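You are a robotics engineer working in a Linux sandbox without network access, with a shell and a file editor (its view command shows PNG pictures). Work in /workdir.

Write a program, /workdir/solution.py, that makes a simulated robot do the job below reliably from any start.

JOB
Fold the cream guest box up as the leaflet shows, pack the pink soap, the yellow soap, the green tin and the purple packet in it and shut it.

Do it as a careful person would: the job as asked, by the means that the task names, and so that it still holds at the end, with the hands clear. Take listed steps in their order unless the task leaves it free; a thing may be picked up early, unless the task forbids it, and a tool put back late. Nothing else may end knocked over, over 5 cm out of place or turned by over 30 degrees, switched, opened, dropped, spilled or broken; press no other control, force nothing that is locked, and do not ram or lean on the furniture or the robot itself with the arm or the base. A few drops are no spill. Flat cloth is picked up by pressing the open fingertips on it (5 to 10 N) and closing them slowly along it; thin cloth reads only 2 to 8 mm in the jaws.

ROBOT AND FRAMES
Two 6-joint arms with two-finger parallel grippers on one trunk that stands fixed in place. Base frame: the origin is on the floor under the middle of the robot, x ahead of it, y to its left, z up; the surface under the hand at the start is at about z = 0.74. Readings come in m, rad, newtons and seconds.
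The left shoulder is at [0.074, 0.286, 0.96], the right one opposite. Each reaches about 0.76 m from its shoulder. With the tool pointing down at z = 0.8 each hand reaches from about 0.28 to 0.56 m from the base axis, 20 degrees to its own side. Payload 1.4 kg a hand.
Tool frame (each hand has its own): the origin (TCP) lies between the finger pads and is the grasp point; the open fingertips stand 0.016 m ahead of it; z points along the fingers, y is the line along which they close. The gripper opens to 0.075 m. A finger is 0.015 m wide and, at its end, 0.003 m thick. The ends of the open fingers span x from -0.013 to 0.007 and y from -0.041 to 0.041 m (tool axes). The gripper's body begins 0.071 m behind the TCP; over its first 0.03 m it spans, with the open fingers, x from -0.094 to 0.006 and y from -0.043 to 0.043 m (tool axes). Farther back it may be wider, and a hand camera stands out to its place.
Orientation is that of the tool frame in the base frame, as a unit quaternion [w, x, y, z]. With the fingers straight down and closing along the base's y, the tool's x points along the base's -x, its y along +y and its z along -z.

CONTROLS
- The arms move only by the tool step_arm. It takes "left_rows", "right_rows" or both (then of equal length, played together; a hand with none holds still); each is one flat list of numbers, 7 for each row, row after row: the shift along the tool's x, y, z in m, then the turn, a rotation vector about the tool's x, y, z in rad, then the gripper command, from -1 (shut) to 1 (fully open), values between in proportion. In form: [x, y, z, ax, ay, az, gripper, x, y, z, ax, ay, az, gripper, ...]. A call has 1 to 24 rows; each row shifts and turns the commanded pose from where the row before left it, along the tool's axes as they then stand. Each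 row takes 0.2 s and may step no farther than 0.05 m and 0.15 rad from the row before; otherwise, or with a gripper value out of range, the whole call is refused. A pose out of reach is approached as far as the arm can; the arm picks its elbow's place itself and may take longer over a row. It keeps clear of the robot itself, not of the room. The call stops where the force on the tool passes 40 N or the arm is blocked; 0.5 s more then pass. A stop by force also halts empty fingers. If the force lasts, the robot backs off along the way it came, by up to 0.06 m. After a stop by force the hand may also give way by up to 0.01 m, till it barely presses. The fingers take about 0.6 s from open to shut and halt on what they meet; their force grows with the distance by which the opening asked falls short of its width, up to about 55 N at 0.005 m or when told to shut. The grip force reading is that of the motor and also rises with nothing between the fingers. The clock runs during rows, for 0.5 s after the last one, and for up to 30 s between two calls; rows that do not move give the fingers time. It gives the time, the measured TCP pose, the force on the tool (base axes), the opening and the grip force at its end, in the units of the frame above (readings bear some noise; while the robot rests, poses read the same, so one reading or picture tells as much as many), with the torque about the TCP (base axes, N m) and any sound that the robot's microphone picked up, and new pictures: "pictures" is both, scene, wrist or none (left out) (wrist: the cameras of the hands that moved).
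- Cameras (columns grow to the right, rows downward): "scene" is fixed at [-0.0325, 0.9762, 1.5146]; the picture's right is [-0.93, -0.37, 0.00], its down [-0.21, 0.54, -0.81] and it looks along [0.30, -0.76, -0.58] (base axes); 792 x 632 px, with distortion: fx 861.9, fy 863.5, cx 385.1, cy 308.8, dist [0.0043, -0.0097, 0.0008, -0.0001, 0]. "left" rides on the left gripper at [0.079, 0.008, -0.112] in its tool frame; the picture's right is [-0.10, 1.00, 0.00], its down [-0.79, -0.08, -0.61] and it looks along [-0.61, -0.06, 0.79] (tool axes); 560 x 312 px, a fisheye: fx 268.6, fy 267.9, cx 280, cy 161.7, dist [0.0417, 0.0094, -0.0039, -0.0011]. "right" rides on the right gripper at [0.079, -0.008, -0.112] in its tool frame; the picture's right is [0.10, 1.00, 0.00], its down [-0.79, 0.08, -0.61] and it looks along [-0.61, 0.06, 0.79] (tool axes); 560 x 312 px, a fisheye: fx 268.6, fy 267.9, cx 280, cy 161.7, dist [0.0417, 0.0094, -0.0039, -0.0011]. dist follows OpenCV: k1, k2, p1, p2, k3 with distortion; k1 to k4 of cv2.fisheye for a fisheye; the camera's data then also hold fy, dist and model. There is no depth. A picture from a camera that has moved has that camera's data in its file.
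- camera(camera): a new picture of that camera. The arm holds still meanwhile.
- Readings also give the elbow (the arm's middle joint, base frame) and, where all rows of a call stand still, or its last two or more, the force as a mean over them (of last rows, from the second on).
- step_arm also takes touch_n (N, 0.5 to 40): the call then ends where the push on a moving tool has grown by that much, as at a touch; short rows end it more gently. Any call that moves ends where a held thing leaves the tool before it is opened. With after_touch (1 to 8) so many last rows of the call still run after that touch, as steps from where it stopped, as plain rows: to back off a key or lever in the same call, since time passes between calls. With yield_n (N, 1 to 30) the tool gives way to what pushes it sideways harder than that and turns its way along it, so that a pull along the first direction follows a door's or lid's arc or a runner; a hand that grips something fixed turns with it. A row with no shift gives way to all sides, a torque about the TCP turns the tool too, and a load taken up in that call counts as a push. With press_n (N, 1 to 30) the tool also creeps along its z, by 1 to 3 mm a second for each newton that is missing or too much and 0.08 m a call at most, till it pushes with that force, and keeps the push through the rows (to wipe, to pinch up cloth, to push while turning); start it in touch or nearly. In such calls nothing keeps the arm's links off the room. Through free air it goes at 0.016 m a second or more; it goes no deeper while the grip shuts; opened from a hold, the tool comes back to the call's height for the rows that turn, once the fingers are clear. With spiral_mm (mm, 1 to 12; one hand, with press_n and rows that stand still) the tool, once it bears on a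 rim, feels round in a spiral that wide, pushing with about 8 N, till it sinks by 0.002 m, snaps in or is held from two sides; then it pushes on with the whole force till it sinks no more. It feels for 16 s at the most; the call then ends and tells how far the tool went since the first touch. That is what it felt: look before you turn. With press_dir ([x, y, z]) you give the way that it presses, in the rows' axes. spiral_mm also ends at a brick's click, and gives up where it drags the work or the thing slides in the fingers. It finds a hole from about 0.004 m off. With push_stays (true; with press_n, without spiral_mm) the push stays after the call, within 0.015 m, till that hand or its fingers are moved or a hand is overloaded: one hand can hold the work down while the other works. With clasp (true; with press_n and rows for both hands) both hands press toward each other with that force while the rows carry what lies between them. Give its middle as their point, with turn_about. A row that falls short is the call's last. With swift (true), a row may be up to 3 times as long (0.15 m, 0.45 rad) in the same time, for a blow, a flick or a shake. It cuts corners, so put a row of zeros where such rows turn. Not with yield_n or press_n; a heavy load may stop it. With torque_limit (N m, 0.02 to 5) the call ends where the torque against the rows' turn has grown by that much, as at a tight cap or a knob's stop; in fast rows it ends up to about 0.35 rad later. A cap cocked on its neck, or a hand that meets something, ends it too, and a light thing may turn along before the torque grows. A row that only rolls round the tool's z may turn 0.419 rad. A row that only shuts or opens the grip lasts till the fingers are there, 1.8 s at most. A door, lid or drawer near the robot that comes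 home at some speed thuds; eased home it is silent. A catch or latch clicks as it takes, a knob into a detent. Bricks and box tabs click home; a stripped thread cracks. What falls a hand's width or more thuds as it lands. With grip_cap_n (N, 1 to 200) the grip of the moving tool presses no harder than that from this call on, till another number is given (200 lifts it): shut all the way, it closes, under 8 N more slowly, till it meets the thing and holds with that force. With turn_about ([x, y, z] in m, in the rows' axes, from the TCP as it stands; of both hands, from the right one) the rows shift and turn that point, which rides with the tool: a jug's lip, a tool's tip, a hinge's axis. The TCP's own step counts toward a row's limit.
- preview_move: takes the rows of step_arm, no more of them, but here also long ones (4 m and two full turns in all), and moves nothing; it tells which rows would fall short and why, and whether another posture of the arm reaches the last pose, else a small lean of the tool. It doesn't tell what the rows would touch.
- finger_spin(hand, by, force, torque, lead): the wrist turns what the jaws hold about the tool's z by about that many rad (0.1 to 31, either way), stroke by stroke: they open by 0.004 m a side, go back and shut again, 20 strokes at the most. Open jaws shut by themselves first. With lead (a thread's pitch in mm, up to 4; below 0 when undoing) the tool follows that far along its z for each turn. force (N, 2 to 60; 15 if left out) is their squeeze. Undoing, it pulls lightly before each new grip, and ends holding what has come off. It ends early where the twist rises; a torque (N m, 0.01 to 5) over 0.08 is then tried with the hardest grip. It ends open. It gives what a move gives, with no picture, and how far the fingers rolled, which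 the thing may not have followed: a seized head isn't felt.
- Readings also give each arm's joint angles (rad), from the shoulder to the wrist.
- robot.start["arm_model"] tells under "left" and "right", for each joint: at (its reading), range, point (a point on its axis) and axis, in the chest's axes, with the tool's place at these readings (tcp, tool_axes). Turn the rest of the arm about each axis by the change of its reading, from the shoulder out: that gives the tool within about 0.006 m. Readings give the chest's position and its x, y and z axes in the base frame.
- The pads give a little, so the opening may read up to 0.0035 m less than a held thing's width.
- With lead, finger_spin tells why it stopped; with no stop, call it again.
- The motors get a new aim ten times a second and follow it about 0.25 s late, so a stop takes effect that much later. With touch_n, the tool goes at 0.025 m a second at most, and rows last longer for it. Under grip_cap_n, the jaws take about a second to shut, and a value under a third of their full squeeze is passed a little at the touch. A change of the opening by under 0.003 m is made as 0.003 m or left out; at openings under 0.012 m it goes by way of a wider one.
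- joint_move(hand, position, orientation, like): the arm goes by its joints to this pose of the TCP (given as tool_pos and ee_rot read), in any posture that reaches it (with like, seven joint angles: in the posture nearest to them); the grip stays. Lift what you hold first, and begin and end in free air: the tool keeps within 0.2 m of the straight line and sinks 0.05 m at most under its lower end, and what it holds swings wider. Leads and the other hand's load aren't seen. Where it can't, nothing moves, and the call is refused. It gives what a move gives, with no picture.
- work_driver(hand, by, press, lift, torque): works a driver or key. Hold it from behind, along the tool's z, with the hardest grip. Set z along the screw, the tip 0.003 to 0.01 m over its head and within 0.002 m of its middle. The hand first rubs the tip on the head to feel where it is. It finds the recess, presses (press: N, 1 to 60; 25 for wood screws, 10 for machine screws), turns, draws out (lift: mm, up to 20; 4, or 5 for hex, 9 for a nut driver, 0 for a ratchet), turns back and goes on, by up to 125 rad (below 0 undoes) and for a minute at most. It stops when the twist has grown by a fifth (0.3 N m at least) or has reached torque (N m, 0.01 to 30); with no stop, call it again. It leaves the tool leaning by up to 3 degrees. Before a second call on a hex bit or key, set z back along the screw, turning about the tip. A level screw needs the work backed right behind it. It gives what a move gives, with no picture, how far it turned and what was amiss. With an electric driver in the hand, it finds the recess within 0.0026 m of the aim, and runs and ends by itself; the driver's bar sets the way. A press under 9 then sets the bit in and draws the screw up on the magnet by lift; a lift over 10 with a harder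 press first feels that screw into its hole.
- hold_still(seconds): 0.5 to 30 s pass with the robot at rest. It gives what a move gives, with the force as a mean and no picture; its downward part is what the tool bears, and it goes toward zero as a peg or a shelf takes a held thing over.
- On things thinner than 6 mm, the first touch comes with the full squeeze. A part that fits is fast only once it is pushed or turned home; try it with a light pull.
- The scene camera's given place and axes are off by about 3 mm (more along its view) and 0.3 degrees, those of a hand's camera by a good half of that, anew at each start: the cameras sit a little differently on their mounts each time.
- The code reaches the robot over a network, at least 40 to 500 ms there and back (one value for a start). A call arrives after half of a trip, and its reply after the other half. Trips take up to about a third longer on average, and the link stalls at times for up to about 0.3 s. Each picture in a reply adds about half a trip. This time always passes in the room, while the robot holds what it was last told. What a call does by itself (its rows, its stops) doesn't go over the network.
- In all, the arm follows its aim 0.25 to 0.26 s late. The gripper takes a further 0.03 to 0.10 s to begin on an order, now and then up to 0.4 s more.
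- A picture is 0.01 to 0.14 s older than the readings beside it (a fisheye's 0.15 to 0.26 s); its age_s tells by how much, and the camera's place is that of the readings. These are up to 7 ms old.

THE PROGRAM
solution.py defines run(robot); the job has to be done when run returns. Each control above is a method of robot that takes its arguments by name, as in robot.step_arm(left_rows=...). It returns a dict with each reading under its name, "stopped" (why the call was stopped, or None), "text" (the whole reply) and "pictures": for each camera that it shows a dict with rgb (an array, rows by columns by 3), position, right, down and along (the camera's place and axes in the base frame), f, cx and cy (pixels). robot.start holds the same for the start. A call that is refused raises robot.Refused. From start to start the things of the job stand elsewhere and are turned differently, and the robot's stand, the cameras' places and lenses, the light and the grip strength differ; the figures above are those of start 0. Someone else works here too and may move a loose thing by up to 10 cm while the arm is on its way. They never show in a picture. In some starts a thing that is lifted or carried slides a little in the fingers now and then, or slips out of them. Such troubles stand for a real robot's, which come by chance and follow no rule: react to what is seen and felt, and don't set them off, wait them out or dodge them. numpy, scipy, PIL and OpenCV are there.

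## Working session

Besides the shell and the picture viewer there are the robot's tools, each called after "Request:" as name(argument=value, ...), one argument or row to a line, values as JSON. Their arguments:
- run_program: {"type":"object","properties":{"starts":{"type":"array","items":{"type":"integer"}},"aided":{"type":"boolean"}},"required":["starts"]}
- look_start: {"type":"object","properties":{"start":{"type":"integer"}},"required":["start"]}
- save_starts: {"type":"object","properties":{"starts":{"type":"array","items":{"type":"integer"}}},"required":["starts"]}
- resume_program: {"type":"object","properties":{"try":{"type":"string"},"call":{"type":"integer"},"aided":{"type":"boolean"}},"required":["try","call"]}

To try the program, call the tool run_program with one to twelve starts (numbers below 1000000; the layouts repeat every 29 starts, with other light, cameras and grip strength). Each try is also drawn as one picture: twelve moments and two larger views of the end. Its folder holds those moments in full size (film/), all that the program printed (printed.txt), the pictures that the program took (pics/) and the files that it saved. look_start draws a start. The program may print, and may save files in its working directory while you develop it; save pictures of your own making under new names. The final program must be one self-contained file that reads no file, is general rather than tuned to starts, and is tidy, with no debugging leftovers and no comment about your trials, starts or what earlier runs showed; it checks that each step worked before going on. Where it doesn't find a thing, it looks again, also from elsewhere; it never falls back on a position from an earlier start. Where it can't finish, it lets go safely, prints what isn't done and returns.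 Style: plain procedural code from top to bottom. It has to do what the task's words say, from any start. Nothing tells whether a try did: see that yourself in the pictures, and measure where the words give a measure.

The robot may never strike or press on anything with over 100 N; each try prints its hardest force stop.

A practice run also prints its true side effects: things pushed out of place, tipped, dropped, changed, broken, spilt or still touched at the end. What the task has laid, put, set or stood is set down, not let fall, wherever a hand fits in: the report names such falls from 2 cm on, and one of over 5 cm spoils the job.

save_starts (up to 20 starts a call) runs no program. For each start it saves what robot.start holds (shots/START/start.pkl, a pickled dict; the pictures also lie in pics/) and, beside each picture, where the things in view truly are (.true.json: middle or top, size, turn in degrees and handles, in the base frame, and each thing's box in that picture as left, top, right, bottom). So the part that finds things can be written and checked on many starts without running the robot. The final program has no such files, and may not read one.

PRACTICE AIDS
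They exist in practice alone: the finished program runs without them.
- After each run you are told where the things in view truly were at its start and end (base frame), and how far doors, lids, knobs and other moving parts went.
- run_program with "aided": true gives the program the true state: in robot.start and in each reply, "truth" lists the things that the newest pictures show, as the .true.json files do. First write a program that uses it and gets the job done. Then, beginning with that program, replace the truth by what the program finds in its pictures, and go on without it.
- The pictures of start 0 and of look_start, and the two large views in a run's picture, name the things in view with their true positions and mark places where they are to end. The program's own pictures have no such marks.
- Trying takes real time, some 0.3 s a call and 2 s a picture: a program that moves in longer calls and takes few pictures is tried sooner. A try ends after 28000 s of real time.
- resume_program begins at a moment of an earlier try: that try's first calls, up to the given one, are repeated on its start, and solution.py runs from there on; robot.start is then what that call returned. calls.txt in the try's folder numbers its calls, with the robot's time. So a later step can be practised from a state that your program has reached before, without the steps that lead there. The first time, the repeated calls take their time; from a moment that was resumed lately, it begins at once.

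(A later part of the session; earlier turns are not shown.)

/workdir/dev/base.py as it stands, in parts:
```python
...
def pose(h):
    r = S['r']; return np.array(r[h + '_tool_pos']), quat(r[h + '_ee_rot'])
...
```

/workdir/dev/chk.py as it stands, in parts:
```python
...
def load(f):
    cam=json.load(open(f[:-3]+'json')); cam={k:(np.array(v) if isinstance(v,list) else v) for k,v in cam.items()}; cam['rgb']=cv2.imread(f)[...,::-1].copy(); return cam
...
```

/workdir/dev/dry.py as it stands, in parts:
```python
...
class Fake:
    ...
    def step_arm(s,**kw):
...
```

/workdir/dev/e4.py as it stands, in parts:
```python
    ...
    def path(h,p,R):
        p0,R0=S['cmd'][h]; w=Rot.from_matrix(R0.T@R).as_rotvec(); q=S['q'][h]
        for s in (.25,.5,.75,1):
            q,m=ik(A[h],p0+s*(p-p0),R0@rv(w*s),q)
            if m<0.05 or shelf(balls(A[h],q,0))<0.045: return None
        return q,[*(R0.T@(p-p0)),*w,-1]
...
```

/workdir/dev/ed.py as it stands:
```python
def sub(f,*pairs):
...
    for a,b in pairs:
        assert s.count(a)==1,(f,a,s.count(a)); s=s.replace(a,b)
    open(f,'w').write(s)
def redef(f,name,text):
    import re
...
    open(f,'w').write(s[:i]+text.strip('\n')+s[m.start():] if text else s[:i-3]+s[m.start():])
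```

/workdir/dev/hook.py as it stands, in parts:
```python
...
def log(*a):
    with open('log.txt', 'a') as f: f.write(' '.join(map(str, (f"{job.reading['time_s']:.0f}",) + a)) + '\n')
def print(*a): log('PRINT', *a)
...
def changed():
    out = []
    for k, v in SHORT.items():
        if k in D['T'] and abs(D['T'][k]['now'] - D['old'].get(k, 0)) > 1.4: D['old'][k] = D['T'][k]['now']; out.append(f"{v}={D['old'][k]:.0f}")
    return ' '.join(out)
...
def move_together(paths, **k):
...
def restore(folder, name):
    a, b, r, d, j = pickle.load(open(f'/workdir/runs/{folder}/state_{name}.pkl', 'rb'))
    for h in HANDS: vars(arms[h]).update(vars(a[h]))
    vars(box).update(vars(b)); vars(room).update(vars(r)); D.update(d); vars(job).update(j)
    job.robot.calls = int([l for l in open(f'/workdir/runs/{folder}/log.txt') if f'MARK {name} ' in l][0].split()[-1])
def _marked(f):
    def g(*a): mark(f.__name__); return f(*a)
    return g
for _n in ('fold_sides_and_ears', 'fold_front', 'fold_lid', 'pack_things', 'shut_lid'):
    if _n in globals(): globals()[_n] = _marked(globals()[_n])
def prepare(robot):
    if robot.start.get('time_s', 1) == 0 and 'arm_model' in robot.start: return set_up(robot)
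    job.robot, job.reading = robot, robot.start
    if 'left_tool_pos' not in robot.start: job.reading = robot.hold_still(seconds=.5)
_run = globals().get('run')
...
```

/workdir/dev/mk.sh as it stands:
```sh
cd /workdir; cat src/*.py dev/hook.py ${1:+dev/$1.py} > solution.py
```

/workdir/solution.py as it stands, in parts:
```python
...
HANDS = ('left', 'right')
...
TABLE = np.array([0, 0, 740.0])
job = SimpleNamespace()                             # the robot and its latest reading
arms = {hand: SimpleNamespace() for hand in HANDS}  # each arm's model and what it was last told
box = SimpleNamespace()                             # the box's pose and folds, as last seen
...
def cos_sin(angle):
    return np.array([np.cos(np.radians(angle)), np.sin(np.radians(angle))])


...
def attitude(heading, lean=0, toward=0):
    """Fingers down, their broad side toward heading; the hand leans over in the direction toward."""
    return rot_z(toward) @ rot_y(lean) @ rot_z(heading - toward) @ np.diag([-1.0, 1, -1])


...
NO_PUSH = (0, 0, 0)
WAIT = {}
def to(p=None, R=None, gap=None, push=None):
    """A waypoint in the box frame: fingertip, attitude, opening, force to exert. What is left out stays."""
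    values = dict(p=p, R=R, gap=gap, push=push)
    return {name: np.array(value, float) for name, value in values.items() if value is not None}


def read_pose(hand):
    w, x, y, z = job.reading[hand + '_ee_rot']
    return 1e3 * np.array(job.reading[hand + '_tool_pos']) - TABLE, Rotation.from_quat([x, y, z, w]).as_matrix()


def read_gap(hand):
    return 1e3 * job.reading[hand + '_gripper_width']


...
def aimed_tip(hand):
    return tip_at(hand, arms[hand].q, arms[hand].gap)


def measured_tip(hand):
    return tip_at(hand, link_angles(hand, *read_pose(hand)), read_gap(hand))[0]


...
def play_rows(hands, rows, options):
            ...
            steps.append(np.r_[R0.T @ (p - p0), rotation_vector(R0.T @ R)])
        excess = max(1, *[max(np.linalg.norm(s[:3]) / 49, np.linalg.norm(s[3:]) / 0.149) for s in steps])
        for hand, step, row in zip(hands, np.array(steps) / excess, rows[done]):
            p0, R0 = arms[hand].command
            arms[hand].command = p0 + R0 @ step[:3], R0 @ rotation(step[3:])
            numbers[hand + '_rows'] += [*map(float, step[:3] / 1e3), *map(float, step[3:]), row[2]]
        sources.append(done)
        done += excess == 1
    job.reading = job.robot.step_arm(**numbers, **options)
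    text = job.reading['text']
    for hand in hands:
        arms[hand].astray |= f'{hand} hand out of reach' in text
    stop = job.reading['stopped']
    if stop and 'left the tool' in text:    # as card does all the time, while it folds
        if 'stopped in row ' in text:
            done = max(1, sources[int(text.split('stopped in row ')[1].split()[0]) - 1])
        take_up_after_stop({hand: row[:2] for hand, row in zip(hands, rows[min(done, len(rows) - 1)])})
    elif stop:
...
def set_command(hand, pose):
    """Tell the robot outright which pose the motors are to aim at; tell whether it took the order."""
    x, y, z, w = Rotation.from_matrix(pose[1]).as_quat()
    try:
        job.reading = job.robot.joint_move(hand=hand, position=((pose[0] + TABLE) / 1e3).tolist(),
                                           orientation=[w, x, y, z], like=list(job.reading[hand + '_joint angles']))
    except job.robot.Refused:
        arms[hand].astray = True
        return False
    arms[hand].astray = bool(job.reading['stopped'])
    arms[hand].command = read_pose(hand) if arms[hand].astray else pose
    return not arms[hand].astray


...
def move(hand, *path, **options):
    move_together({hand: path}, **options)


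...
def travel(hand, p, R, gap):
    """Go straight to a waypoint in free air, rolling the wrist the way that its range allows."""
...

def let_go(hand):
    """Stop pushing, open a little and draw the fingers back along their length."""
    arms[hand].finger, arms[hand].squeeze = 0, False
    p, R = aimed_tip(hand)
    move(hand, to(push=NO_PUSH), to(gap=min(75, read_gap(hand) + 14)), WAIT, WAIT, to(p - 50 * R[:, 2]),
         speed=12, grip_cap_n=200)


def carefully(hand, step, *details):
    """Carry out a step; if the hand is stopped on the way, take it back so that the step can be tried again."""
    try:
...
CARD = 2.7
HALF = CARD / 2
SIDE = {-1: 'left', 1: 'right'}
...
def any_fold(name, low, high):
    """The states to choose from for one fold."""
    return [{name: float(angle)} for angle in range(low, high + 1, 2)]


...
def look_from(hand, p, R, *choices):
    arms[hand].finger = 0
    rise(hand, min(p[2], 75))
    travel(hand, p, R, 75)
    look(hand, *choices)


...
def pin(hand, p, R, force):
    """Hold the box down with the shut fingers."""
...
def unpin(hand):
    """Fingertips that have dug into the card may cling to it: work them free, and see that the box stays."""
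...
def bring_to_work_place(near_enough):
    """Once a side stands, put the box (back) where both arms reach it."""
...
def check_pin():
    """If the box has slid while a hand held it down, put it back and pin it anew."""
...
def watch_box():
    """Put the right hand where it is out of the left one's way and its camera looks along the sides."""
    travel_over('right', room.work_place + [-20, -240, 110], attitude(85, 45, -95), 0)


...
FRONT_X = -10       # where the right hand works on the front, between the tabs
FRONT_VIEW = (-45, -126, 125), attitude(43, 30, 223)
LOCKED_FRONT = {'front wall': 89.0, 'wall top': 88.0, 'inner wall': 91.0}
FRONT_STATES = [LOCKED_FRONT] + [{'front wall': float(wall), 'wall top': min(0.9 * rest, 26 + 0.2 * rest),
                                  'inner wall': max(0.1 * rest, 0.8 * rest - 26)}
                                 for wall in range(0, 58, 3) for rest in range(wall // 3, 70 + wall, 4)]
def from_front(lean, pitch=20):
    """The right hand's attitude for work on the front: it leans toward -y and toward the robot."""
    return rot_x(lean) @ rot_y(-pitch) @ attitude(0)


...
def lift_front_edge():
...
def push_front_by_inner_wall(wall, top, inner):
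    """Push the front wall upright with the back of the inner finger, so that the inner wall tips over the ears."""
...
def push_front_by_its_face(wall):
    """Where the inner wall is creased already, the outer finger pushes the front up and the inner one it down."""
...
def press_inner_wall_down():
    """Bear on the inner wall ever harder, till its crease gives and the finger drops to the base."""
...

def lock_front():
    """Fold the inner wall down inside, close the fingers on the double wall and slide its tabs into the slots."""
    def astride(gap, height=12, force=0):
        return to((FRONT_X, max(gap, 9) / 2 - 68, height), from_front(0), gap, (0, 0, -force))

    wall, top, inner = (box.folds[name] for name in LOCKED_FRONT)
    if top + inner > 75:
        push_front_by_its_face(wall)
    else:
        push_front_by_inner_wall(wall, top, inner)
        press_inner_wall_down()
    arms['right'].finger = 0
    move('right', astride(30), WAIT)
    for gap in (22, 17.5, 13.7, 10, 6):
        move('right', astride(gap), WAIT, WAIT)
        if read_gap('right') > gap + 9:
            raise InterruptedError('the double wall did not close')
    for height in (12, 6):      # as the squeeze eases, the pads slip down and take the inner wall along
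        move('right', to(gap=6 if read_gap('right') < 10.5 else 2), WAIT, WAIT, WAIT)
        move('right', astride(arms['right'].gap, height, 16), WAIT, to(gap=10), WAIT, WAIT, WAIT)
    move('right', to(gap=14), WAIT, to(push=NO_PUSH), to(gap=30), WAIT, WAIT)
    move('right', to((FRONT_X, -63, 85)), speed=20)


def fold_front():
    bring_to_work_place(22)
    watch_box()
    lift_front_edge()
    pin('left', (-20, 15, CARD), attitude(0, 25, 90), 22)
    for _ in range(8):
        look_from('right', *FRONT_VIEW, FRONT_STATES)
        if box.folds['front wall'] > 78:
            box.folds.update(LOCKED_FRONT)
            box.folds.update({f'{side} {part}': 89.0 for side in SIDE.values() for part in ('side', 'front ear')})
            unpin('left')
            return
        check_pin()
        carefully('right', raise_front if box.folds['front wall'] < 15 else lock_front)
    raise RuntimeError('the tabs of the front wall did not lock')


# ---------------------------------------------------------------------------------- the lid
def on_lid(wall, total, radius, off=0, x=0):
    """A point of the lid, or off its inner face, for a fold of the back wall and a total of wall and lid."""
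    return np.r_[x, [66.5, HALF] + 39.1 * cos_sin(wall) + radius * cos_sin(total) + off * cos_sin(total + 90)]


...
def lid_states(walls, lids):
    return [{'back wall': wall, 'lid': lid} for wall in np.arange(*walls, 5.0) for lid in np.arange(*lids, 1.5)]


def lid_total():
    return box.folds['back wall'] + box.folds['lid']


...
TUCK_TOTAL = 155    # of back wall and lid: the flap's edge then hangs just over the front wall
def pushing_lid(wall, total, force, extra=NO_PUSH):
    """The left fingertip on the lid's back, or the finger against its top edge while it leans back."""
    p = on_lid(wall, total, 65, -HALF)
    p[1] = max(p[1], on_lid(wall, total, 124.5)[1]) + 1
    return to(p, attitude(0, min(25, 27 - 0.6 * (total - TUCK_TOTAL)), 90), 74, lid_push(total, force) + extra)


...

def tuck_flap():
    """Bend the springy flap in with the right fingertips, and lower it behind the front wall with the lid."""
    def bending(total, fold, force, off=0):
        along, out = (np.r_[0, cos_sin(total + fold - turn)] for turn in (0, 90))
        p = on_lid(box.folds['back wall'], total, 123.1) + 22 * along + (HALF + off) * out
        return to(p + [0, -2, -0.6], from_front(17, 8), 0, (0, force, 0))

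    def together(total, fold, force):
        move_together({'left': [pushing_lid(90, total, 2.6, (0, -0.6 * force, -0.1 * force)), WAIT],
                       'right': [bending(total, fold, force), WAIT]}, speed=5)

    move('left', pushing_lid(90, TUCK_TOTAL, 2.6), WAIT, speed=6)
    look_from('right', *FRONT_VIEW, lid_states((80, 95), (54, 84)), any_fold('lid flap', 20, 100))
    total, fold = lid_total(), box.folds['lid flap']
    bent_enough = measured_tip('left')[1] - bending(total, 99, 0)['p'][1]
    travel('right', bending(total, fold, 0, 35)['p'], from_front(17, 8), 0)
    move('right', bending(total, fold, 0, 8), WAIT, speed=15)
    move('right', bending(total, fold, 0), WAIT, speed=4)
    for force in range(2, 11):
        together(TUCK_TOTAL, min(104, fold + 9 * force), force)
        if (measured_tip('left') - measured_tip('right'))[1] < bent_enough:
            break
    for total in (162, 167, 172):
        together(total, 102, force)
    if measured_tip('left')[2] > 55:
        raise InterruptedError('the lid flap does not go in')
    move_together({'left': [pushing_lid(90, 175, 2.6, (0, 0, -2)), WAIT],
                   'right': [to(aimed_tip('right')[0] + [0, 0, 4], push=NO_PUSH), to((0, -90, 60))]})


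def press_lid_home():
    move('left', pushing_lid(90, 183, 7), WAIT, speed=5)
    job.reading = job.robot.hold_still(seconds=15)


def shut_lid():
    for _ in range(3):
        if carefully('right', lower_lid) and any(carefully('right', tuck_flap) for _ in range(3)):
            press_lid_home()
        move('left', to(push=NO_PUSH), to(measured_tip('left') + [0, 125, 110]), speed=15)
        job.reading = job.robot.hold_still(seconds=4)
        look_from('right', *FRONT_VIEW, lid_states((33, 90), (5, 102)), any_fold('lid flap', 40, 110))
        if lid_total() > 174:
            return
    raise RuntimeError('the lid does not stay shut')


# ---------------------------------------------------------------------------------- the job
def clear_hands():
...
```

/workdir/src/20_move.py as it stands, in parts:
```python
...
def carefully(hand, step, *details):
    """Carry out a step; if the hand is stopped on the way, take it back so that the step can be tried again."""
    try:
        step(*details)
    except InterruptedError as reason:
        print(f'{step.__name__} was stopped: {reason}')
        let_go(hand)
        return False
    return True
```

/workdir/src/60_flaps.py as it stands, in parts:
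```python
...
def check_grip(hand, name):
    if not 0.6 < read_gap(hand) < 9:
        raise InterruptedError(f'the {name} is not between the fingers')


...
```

```bash
cd /workdir
cat > dev/e1.py <<'E'
exec(open('dev/ed.py').read())
sub('20_move',
 ("def read_pose(hand):", '''def take_reading(reply):
    job.reading = reply
    job.clicks += reply['text'].partition('heard:')[2].count('click')


def hold_still(seconds):
    take_reading(job.robot.hold_still(seconds=seconds))


def read_pose(hand):'''),
 ("    job.robot, job.reading = robot, robot.start\n", "    job.robot, job.reading, job.clicks = robot, robot.start, 0\n"),
 ("    job.reading = job.robot.step_arm(**numbers, **options)\n", "    take_reading(job.robot.step_arm(**numbers, **options))\n"),
 ("""        job.reading = job.robot.joint_move(hand=hand, position=((pose[0] + TABLE) / 1e3).tolist(),
                                           orientation=[w, x, y, z], like=list(job.reading[hand + '_joint angles']))""",
  """        take_reading(job.robot.joint_move(hand=hand, position=((pose[0] + TABLE) / 1e3).tolist(),
                                          orientation=[w, x, y, z], like=list(job.reading[hand + '_joint angles'])))"""))
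redef('20_move', 'let_go', '''def let_go(hand):
    """Stop pushing, open a little and draw the fingers back along their length."""
    arms[hand].finger, arms[hand].squeeze = 0, False
    for _ in range(3):
        p, R = aimed_tip(hand)
        try:
            return move(hand, to(push=NO_PUSH), to(gap=min(75, read_gap(hand) + 14)), WAIT, WAIT, to(p - 50 * R[:, 2]),
                        speed=12, grip_cap_n=200)
        except InterruptedError as reason:
            print(f'the {hand} hand is caught: {reason}')''')
import re, glob
for f in glob.glob('src/*.py'):
    s = open(f).read(); t = re.sub(r'job\.reading = job\.robot\.hold_still\(seconds=([\w.]+)\)', r'hold_still(\1)', s)
    if t != s: open(f, 'w').write(t)
redef('70_fold', 'lock_front', '''def astride(gap, height, force=0):
    """The right fingers on both sides of the front wall, the outer one against it."""
    return to((FRONT_X, max(gap, 9) / 2 - 68, height), from_front(0.35 * max(0, gap - 12)), gap, (0, 0, -force))


def slide_tabs_in():
    """Grip the double wall lightly and slide down it, so that the inner pad takes the inner wall along."""
    move('right', astride(14, 18), WAIT, speed=5)
    arms['right'].squeeze = True
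    move('right', astride(9, 18), *[WAIT] * 7, grip_cap_n=11)
    move('right', astride(9, 12, 8), WAIT, speed=3)
    move('right', astride(9, 6, 15), WAIT, WAIT, speed=3)
    arms['right'].squeeze = False
    move('right', to(gap=14, push=(0, 0, -8)), WAIT, WAIT, to(push=NO_PUSH), grip_cap_n=200)


def press_wall_top():
    travel('right', (FRONT_X, -62, 60), from_front(0), 0)
    move('right', WAIT, to((FRONT_X, -62, 43)), to(push=(0, 1, -18)), WAIT, WAIT, speed=5)
    move('right', to(push=NO_PUSH), to((FRONT_X, -63, 85)), speed=20)


def lock_front():
    """Fold the inner wall down inside, close the fingers on the double wall and get its tabs into the slots."""
    wall, top, inner = (box.folds[name] for name in LOCKED_FRONT)
    if top + inner > 75:
        push_front_by_its_face(wall)
    else:
        push_front_by_inner_wall(wall, top, inner)
        press_inner_wall_down()
    arms['right'].finger = 0
    for gap, height in ((32, 14), (25, 12), (19, 11), (14, 10)):
        move('right', astride(gap, height, 5), WAIT, WAIT)
        if read_gap('right') > gap + 7:
            raise InterruptedError('the double wall did not close')
    for _ in range(2):
        if not job.clicks:
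            slide_tabs_in()
    move('right', to(gap=24, push=NO_PUSH), WAIT, WAIT)
    move('right', to((FRONT_X, -63, 62)), speed=20)
    press_wall_top()''')
redef('70_fold', 'fold_front', '''def fold_front():
    bring_to_work_place(22)
    watch_box()
    lift_front_edge()
    pin('left', (-24, 24, CARD), attitude(0, 27, 90), 24)
    job.clicks = 0
    for _ in range(8):
        look_from('right', *FRONT_VIEW, FRONT_STATES)
        check_pin()
        wall = box.folds['front wall']
        carefully('right', raise_front if wall < 15 else lock_front if wall < 78 else press_wall_top)
        if job.clicks:
            box.folds.update(LOCKED_FRONT)
            box.folds.update({f'{side} {part}': 89.0 for side in SIDE.values() for part in ('side', 'front ear')})
            unpin('left')
            return
    raise RuntimeError('the tabs of the front wall did not lock')''')
redef('85_shut', 'tuck_flap', '''def tuck_flap():
    """Bend the springy flap in with the right fingertips, and lower it behind the front wall with the lid."""
    def bending(total, fold, force, off=0):
        along, out = (np.r_[0, cos_sin(total + fold - turn)] for turn in (0, 90))
        p = on_lid(box.folds['back wall'], total, 123.1) + 21 * along + (HALF + off) * out
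        return to(p + [0, -2, -0.6], from_front(17, 8), 0, (0, force, 0))

    def together(total, fold, force):
        backing = pushing_lid(90, TUCK_TOTAL + total - start, 2.6, (0, -0.7 * force, -0.1 * force))
        move_together({'left': [backing, WAIT], 'right': [bending(total, fold, force), WAIT]}, speed=5)

    move('left', pushing_lid(90, TUCK_TOTAL, 2.6), WAIT, speed=6)
    look_from('right', *FRONT_VIEW, lid_states((80, 95), (54, 84)), any_fold('lid flap', 20, 100))
    start, fold, height = lid_total(), box.folds['lid flap'], measured_tip('left')[2]
    travel('right', bending(start, fold, 0, 35)['p'], from_front(17, 8), 0)
    move('right', bending(start, fold, 0, 8), WAIT, speed=15)
    move('right', bending(start, fold, 0), WAIT, speed=4)
    together(start, (fold + 104) / 2, 2)
    for force in (4, 5.5, 7):
        for total in (start, 165, 171):
            together(total, 104, force)
        if start + (height - measured_tip('left')[2]) / 1.1 > 168:
            break
    else:
        raise InterruptedError('the lid flap does not go in')
    move_together({'left': [pushing_lid(90, TUCK_TOTAL + 173 - start, 2.6, (0, 0, -2)), WAIT],
                   'right': [to(push=NO_PUSH), to(aimed_tip('right')[0] + [0, -7, 20]), to((0, -95, 70))]}, speed=10)''')
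redef('85_shut', 'shut_lid', '''def shut_lid():
    states = [{**state, 'lid flap': 85.0 if sum(state.values()) > 165 else 45.0}
              for state in lid_states((42, 63), (35, 70)) + lid_states((82, 90), (60, 99))]
    for _ in range(4):
        if carefully('right', lower_lid) and any(carefully('right', tuck_flap) for _ in range(3)):
            press_lid_home()
        move('left', to(push=NO_PUSH), to(measured_tip('left') + [0, 125, 110]), speed=15)
        hold_still(4)
        look_from('right', *FRONT_VIEW, states)
        if lid_total() > 174:
            return
    raise RuntimeError('the lid does not stay shut')''')
E
python3 dev/e1.py && grep -n "job.reading =" src/*.py; cat dev/ed.py; cat dev/mk.sh
cat > dev/x5.py <<'E'
def main():
    restore(FROM, STEP); job.clicks = 0
    if STEP == 'fold_front': fold_front(); hold_still(20); log('FINAL', changed(), job.clicks)
    else: shut_lid(); print('done'); clear_hands()
E
cat > dev/rs.sh <<'E'
#!/bin/sh
# sh dev/rs.sh xN folder step : build solution.py for a resume
sh dev/mk.sh $1; echo "FROM, STEP = '$2', '$3'" >> solution.py; grep "MARK $3 " runs/$2/log.txt
E
sed -i "s/'pack_things', 'shut_lid'):/'pack_things', 'shut_lid', 'lock_front', 'tuck_flap'):/; s/def g(\*a): mark(f.__name__); return f(\*a)/def g(*a): mark(f.__name__); return f(*a)\n    g.__name__ = f.__name__/" dev/hook.py
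sh dev/rs.sh x5 067_start98 fold_front; python3 -c "compile(open('solution.py').read(),'s','exec')"
```

```text
src/20_move.py:17:    job.reading = reply
def sub(f,*pairs):
    f='/workdir/'+(f if '/' in f else 'src/'+f+'.py'); s=open(f).read()
    for a,b in pairs:
        assert s.count(a)==1,(f,a,s.count(a)); s=s.replace(a,b)
    open(f,'w').write(s)
def redef(f,name,text):
    import re
    f='/workdir/'+(f if '/' in f else 'src/'+f+'.py'); s=open(f).read(); i=s.index('\ndef '+name+'(')+1; m=re.compile(r'\n\n\n(?=\S)|\n*\Z').search(s,i)
    open(f,'w').write(s[:i]+text.strip('\n')+s[m.start():] if text else s[:i-3]+s[m.start():])
cd /workdir; cat src/*.py dev/hook.py ${1:+dev/$1.py} > solution.py
554 MARK fold_front call 305
```

```bash
cd /workdir && cat >> dev/hook.py <<'E'
def auto_restore():
    import glob
    best = []
    for f in glob.glob('/workdir/runs/*/log.txt'):
        if f.split('/')[-2] < '067' or os.path.dirname(f) == os.getcwd(): continue
        seen = set()
        for l in open(f).readlines()[::-1]:
            w = l.split()
            if len(w) > 2 and w[1] == 'MARK' and w[2] not in seen:
                seen.add(w[2]); p = os.path.dirname(f) + f'/state_{w[2]}.pkl'
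                if abs(float(w[0]) - job.robot.start['time_s']) < 25 and os.path.exists(p):
                    a = pickle.load(open(p, 'rb'))[0]
                    best.append((abs(float(w[0]) - job.robot.start['time_s']) + sum(np.linalg.norm(a[h].command[0] - read_pose(h)[0]) for h in HANDS) / 20, f.split('/')[-2], w[2], int(w[-1])))
    _, folder, name, calls = min(best); restore(folder, name); job.robot.calls = calls; log('RESUMED', folder, name); return name
E
cat > dev/x5.py <<'E'
def main():
    step = auto_restore(); job.clicks = getattr(job, 'clicks', 0)
    if step == 'fold_front': fold_front(); hold_still(20); log('FINAL', changed(), job.clicks)
    elif step == 'lock_front': carefully('right', lock_front); hold_still(20); log('FINAL', changed(), job.clicks)
    else: shut_lid(); print('done'); clear_hands()
E
rm dev/rs.sh; sh dev/mk.sh x5; python3 -c "compile(open('solution.py').read(),'s','exec')"
```

```text
(no output)
```

Request:
resume_program(
  try="067_start98",
  call=305,
  aided=true,
)

```text
start 98: the program ran to its end; ended at 693 s after 73 calls; force stops 0; side effects: none; picture: runs/068_start98/film.png
truly, at the start (base frame, m): cream guest box middle [0.55, 0.217, 0.741], turned 44.0 degrees; pink soap middle [0.386, -0.158, 0.756], turned -6.0 degrees; cream guest box inside top [0.549, 0.219, 0.743], turned 44.0 degrees; yellow soap middle [0.47, -0.167, 0.756], turned -6.0 degrees; green tin middle [0.394, -0.083, 0.755], turned -6.0 degrees; purple packet middle [0.477, -0.091, 0.756], turned -6.0 degrees; cream guest box left lid wing middle [0.363, 0.274, 0.741], turned to 0.0 degrees (shut 90.0, open 0.0); cream guest box left back ear middle [0.415, 0.206, 0.741], turned to 0.0 degrees (shut 90.0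, open 0.0); cream guest box left side middle [0.473, 0.144, 0.741], turned to 0.0 degrees (shut 90.0, open 0.0); damp guest towel middle [0.502, -0.621, 0.775], its own corners [[0.594, -0.591, 0.763], [0.494, -0.536, 0.763], [0.344, -0.714, 0.763], [0.599, -0.728, 0.764]], 49% lying open; cream guest box lid middle [0.435, 0.338, 0.741], turned to 0.0 degrees (shut 90.0, open 0.0); cream guest box back wall middle [0.491, 0.28, 0.741], turned to -0.0 degrees (shut 90.0, open 0.0); muddy handkerchief middle [0.148, -0.582, 0.761], its own corners [[0.267, -0.502, 0.761], [0.074, -0.462, 0.761], [0.033, -0.657, 0.761], [0.226, -0.696, 0.761]], 100% lying open; cream guest box lid flap middle [0.382, 0.394, 0.741], turned to 0.0 degrees (shut 90.0, open 0.0); cream guest box left front ear middle [0.534, 0.081, 0.741], turned to -0.0 degrees (shut 90.0, open 0.0); cream guest box right lid wing middle [0.503, 0.407, 0.741], turned to 0.0 degrees (shut 90.0, open 0.0)
truly, at the end (base frame, m): cream guest box middle [0.406, 0.147, 0.741], turned -1.0 degrees; pink soap middle [0.386, -0.158, 0.756], turned -6.0 degrees; cream guest box inside top [0.406, 0.149, 0.743], turned -1.0 degrees; yellow soap middle [0.47, -0.167, 0.756], turned -6.0 degrees; green tin middle [0.394, -0.083, 0.755], turned -6.0 degrees; purple packet middle [0.477, -0.091, 0.756], turned -6.0 degrees; cream guest box wall top middle [0.404, 0.084, 0.781], turned to 89.1 degrees (shut 90.0, open 0.0); cream guest box inner wall middle [0.404, 0.088, 0.761], turned to 89.9 degrees (shut 90.0, open 0.0); cream guest box front wall middle [0.404, 0.08, 0.761], turned to 89.2 degrees (shut 90.0, open 0.0); cream guest box left back ear middle [0.342, 0.213, 0.761], turned to 86.8 degrees (shut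 90.0, open 0.0); cream guest box left front ear middle [0.342, 0.085, 0.761], turned to 89.5 degrees (shut 90.0, open 0.0); cream guest box left side middle [0.319, 0.149, 0.761], turned to 88.9 degrees (shut 90.0, open 0.0); cream guest box back wall middle [0.407, 0.234, 0.742], turned to 0.0 degrees (shut 90.0, open 0.0); cream guest box right back ear middle [0.471, 0.211, 0.761], turned to 86.6 degrees (shut 90.0, open 0.0); cream guest box right side middle [0.492, 0.146, 0.761], turned to 88.9 degrees (shut 90.0, open 0.0); cream guest box lid middle [0.409, 0.315, 0.742], turned to -0.0 degrees (shut 90.0, open 0.0)
truly, parts that move: cream guest box left lid wing turns from 90 (shut) to 0 (open) degrees: 0 at the start, 0 to 0.1 on the way, 0.1 at the end; cream guest box left back ear turns from 90 (shut) to 0 (open) degrees: 0 at the start, -26.9 to 146.6 on the way, 86.8 at the end; cream guest box left side turns from 90 (shut) to 0 (open) degrees: 0 at the start, 0 to 147.3 on the way, 88.9 at the end; cream guest box lid turns from 90 (shut) to 0 (open) degrees: 0 at the start, 0 to 0.2 on the way, -0 at the end; cream guest box back wall turns from 90 (shut) to 0 (open) degrees: -0 at the start, -0.4 to 0.3 on the way, 0 at the end; cream guest box lid flap turns from 90 (shut) to 0 (open) degrees: 0 at the start, 0 to 0 on the way, 0 at the end; cream guest box left front ear turns from 90 (shut) to 0 (open) degrees: -0 at the start, -26.4 to 147.1 on the way, 89.5 at the end; cream guest box right lid wing turns from 90 (shut) to 0 (open) degrees: 0 at the start, 0 to 0.1 on the way, 0.1 at the end
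```

```bash
cd /workdir; ls runs | tail -3; cat > dev/fl.sh <<'E'
#!/bin/sh
# sh dev/fl.sh folder from-pattern lines width : compact log
awk -v p="$2" '$0 ~ p {g=1} g' runs/$1/log.txt | sed 's/the force on the tool passed its limit at/FORCE/; s/(the readings are from after the stop)//; s/the arm would meet the other arm/MEET/; s/the held thing left the tool/LEFT/; s/[lr][fb]e=[0-9]* *//g; s/[LR]S=[0-9]* *//g; s/stopped in row/row/' | cut -c1-${4:-130} | head -${3:-40}
E
sh dev/fl.sh 068_start98 " pin " 45
```

```text
067_start97
067_start98
068_start98
585 . pin l:-24.8,23.8,10.7 F0,1,2 g0.0/42  
587 . pin l:-25.0,25.0,2.7 F-0,-0,28 g0.0/42  
589 LOOK25 406,144,-2 e-2.1,3.0,1.2 454/0.62/70  FW=2(0) WT=9 IW=1(1)
600 . scoop r:-0.2,-160.2,10.1 F-0,-1,0 g27.2/0 box-2,3,1 
602 . scoop r:0.2,-156.8,2.6 F-1,-1,0 g27.2/0 box-2,3,1 
603 . scoop r:0.2,-156.3,2.1 F-2,-2,2 g27.2/0 box-2,3,1 
604 . scoop r:0.2,-156.0,1.9 F-3,-3,3 g27.2/0 box-2,3,1 
606 . scoop r:-0.6,-145.3,4.1 F-1,-1,0 g27.2/0 box-2,3,1 
608 . scoop r:-0.6,-130.8,31.3 F-0,-1,0 g2.3/24 box-2,3,1 FW=10 WT=26 IW=11
610 . raise_fro r:-1.1,-118.7,41.1 F-1,-3,1 g2.3/24 box-2,3,1 WT=46 IW=14
611 . raise_fro r:-1.4,-103.2,43.2 F-0,-3,0 g2.3/23 box-2,3,1 WT=76
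614 . raise_fro r:-2.8,-78.2,74.1 F-1,-5,-2 g2.3/24 box-2,3,1 FW=72 WT=24 IW=-4
615 . raise_fro r:0.2,-97.1,65.6 F3,2,-2 g2.2/24 box-2,3,1 FW=46 WT=41 IW=2
617 . raise_fro r:1.5,-99.7,88.2 F4,5,1 g20.2/0 box-2,3,1 FW=34 WT=37
619 LOOK26 404,146,-1 e-0.1,1.3,1.0 486/0.63/18  FW=32(34) WT=37(37) IW=5(1)
619 MARK lock_front call 346
630 . push_fron r:-10.2,-124.0,55.6 F1,0,2 g42.3/0  
634 . push_fron r:-9.3,-39.0,39.6 F-1,0,4 g42.5/2  FW=89 WT=91 IW=10
635 . press_inn r:-8.7,-41.9,33.0 F-1,0,6 g42.7/2  WT=98 IW=16
636 . press_inn r:-8.8,-45.5,27.4 F-1,2,6 g39.8/2  IW=33
638 . press_inn r:-8.8,-49.3,19.7 F-0,0,4 g36.9/1  IW=51
638 . press_inn r:-8.7,-49.9,15.3 F2,5,8 g27.4/2  IW=57
640 . lock_fron r:-12.8,-54.8,4.8 F1,1,1 g30.6/2  WT=96 IW=49
641 . lock_fron r:-13.5,-57.7,5.1 F-1,1,2 g24.5/3  IW=59
643 . lock_fron r:-13.7,-60.2,5.4 F-2,-1,1 g19.1/10  WT=83 IW=81
643    !! s ['row 2 (right hand): LEFT']
647 . lock_fron r:-13.4,-64.9,5.7 F1,1,5 g14.0/0  WT=70 IW=106
648 . slide_tab r:-11.9,-64.0,14.4 F1,-0,-2 g14.0/0  
650 . slide_tab r:-12.1,-66.1,14.6 F-0,-2,0 g9.2/10  IW=110
652 . slide_tab r:-11.0,-65.9,14.2 F-2,-3,11 g9.2/10  WT=73 IW=107
652    !! s ['heard: click, click']
653 . slide_tab r:-11.7,-64.5,8.7 F-1,-1,15 g9.4/11  WT=80 IW=101
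655 . slide_tab r:-10.9,-66.2,5.9 F2,2,1 g14.2/0  
656 . lock_fron r:-11.7,-68.7,5.8 F-2,-2,1 g24.1/0  
658 . lock_fron r:-8.5,-63.8,62.4 F2,1,-1 g24.3/0  
662 . press_wal r:-11.1,-60.0,44.2 F-2,-1,19 g0.0/42  FW=91 WT=89 IW=90
664 . press_wal r:-9.7,-63.7,85.0 F-2,-3,-1 g0.0/42  
667 . unpin l:-24.6,19.8,6.1 F0,-0,4 g13.9/0  
670 . unpin l:-24.6,23.7,17.7 F-0,1,-1 g16.0/0  
693 FINAL  2
693 END cpu 22 
```

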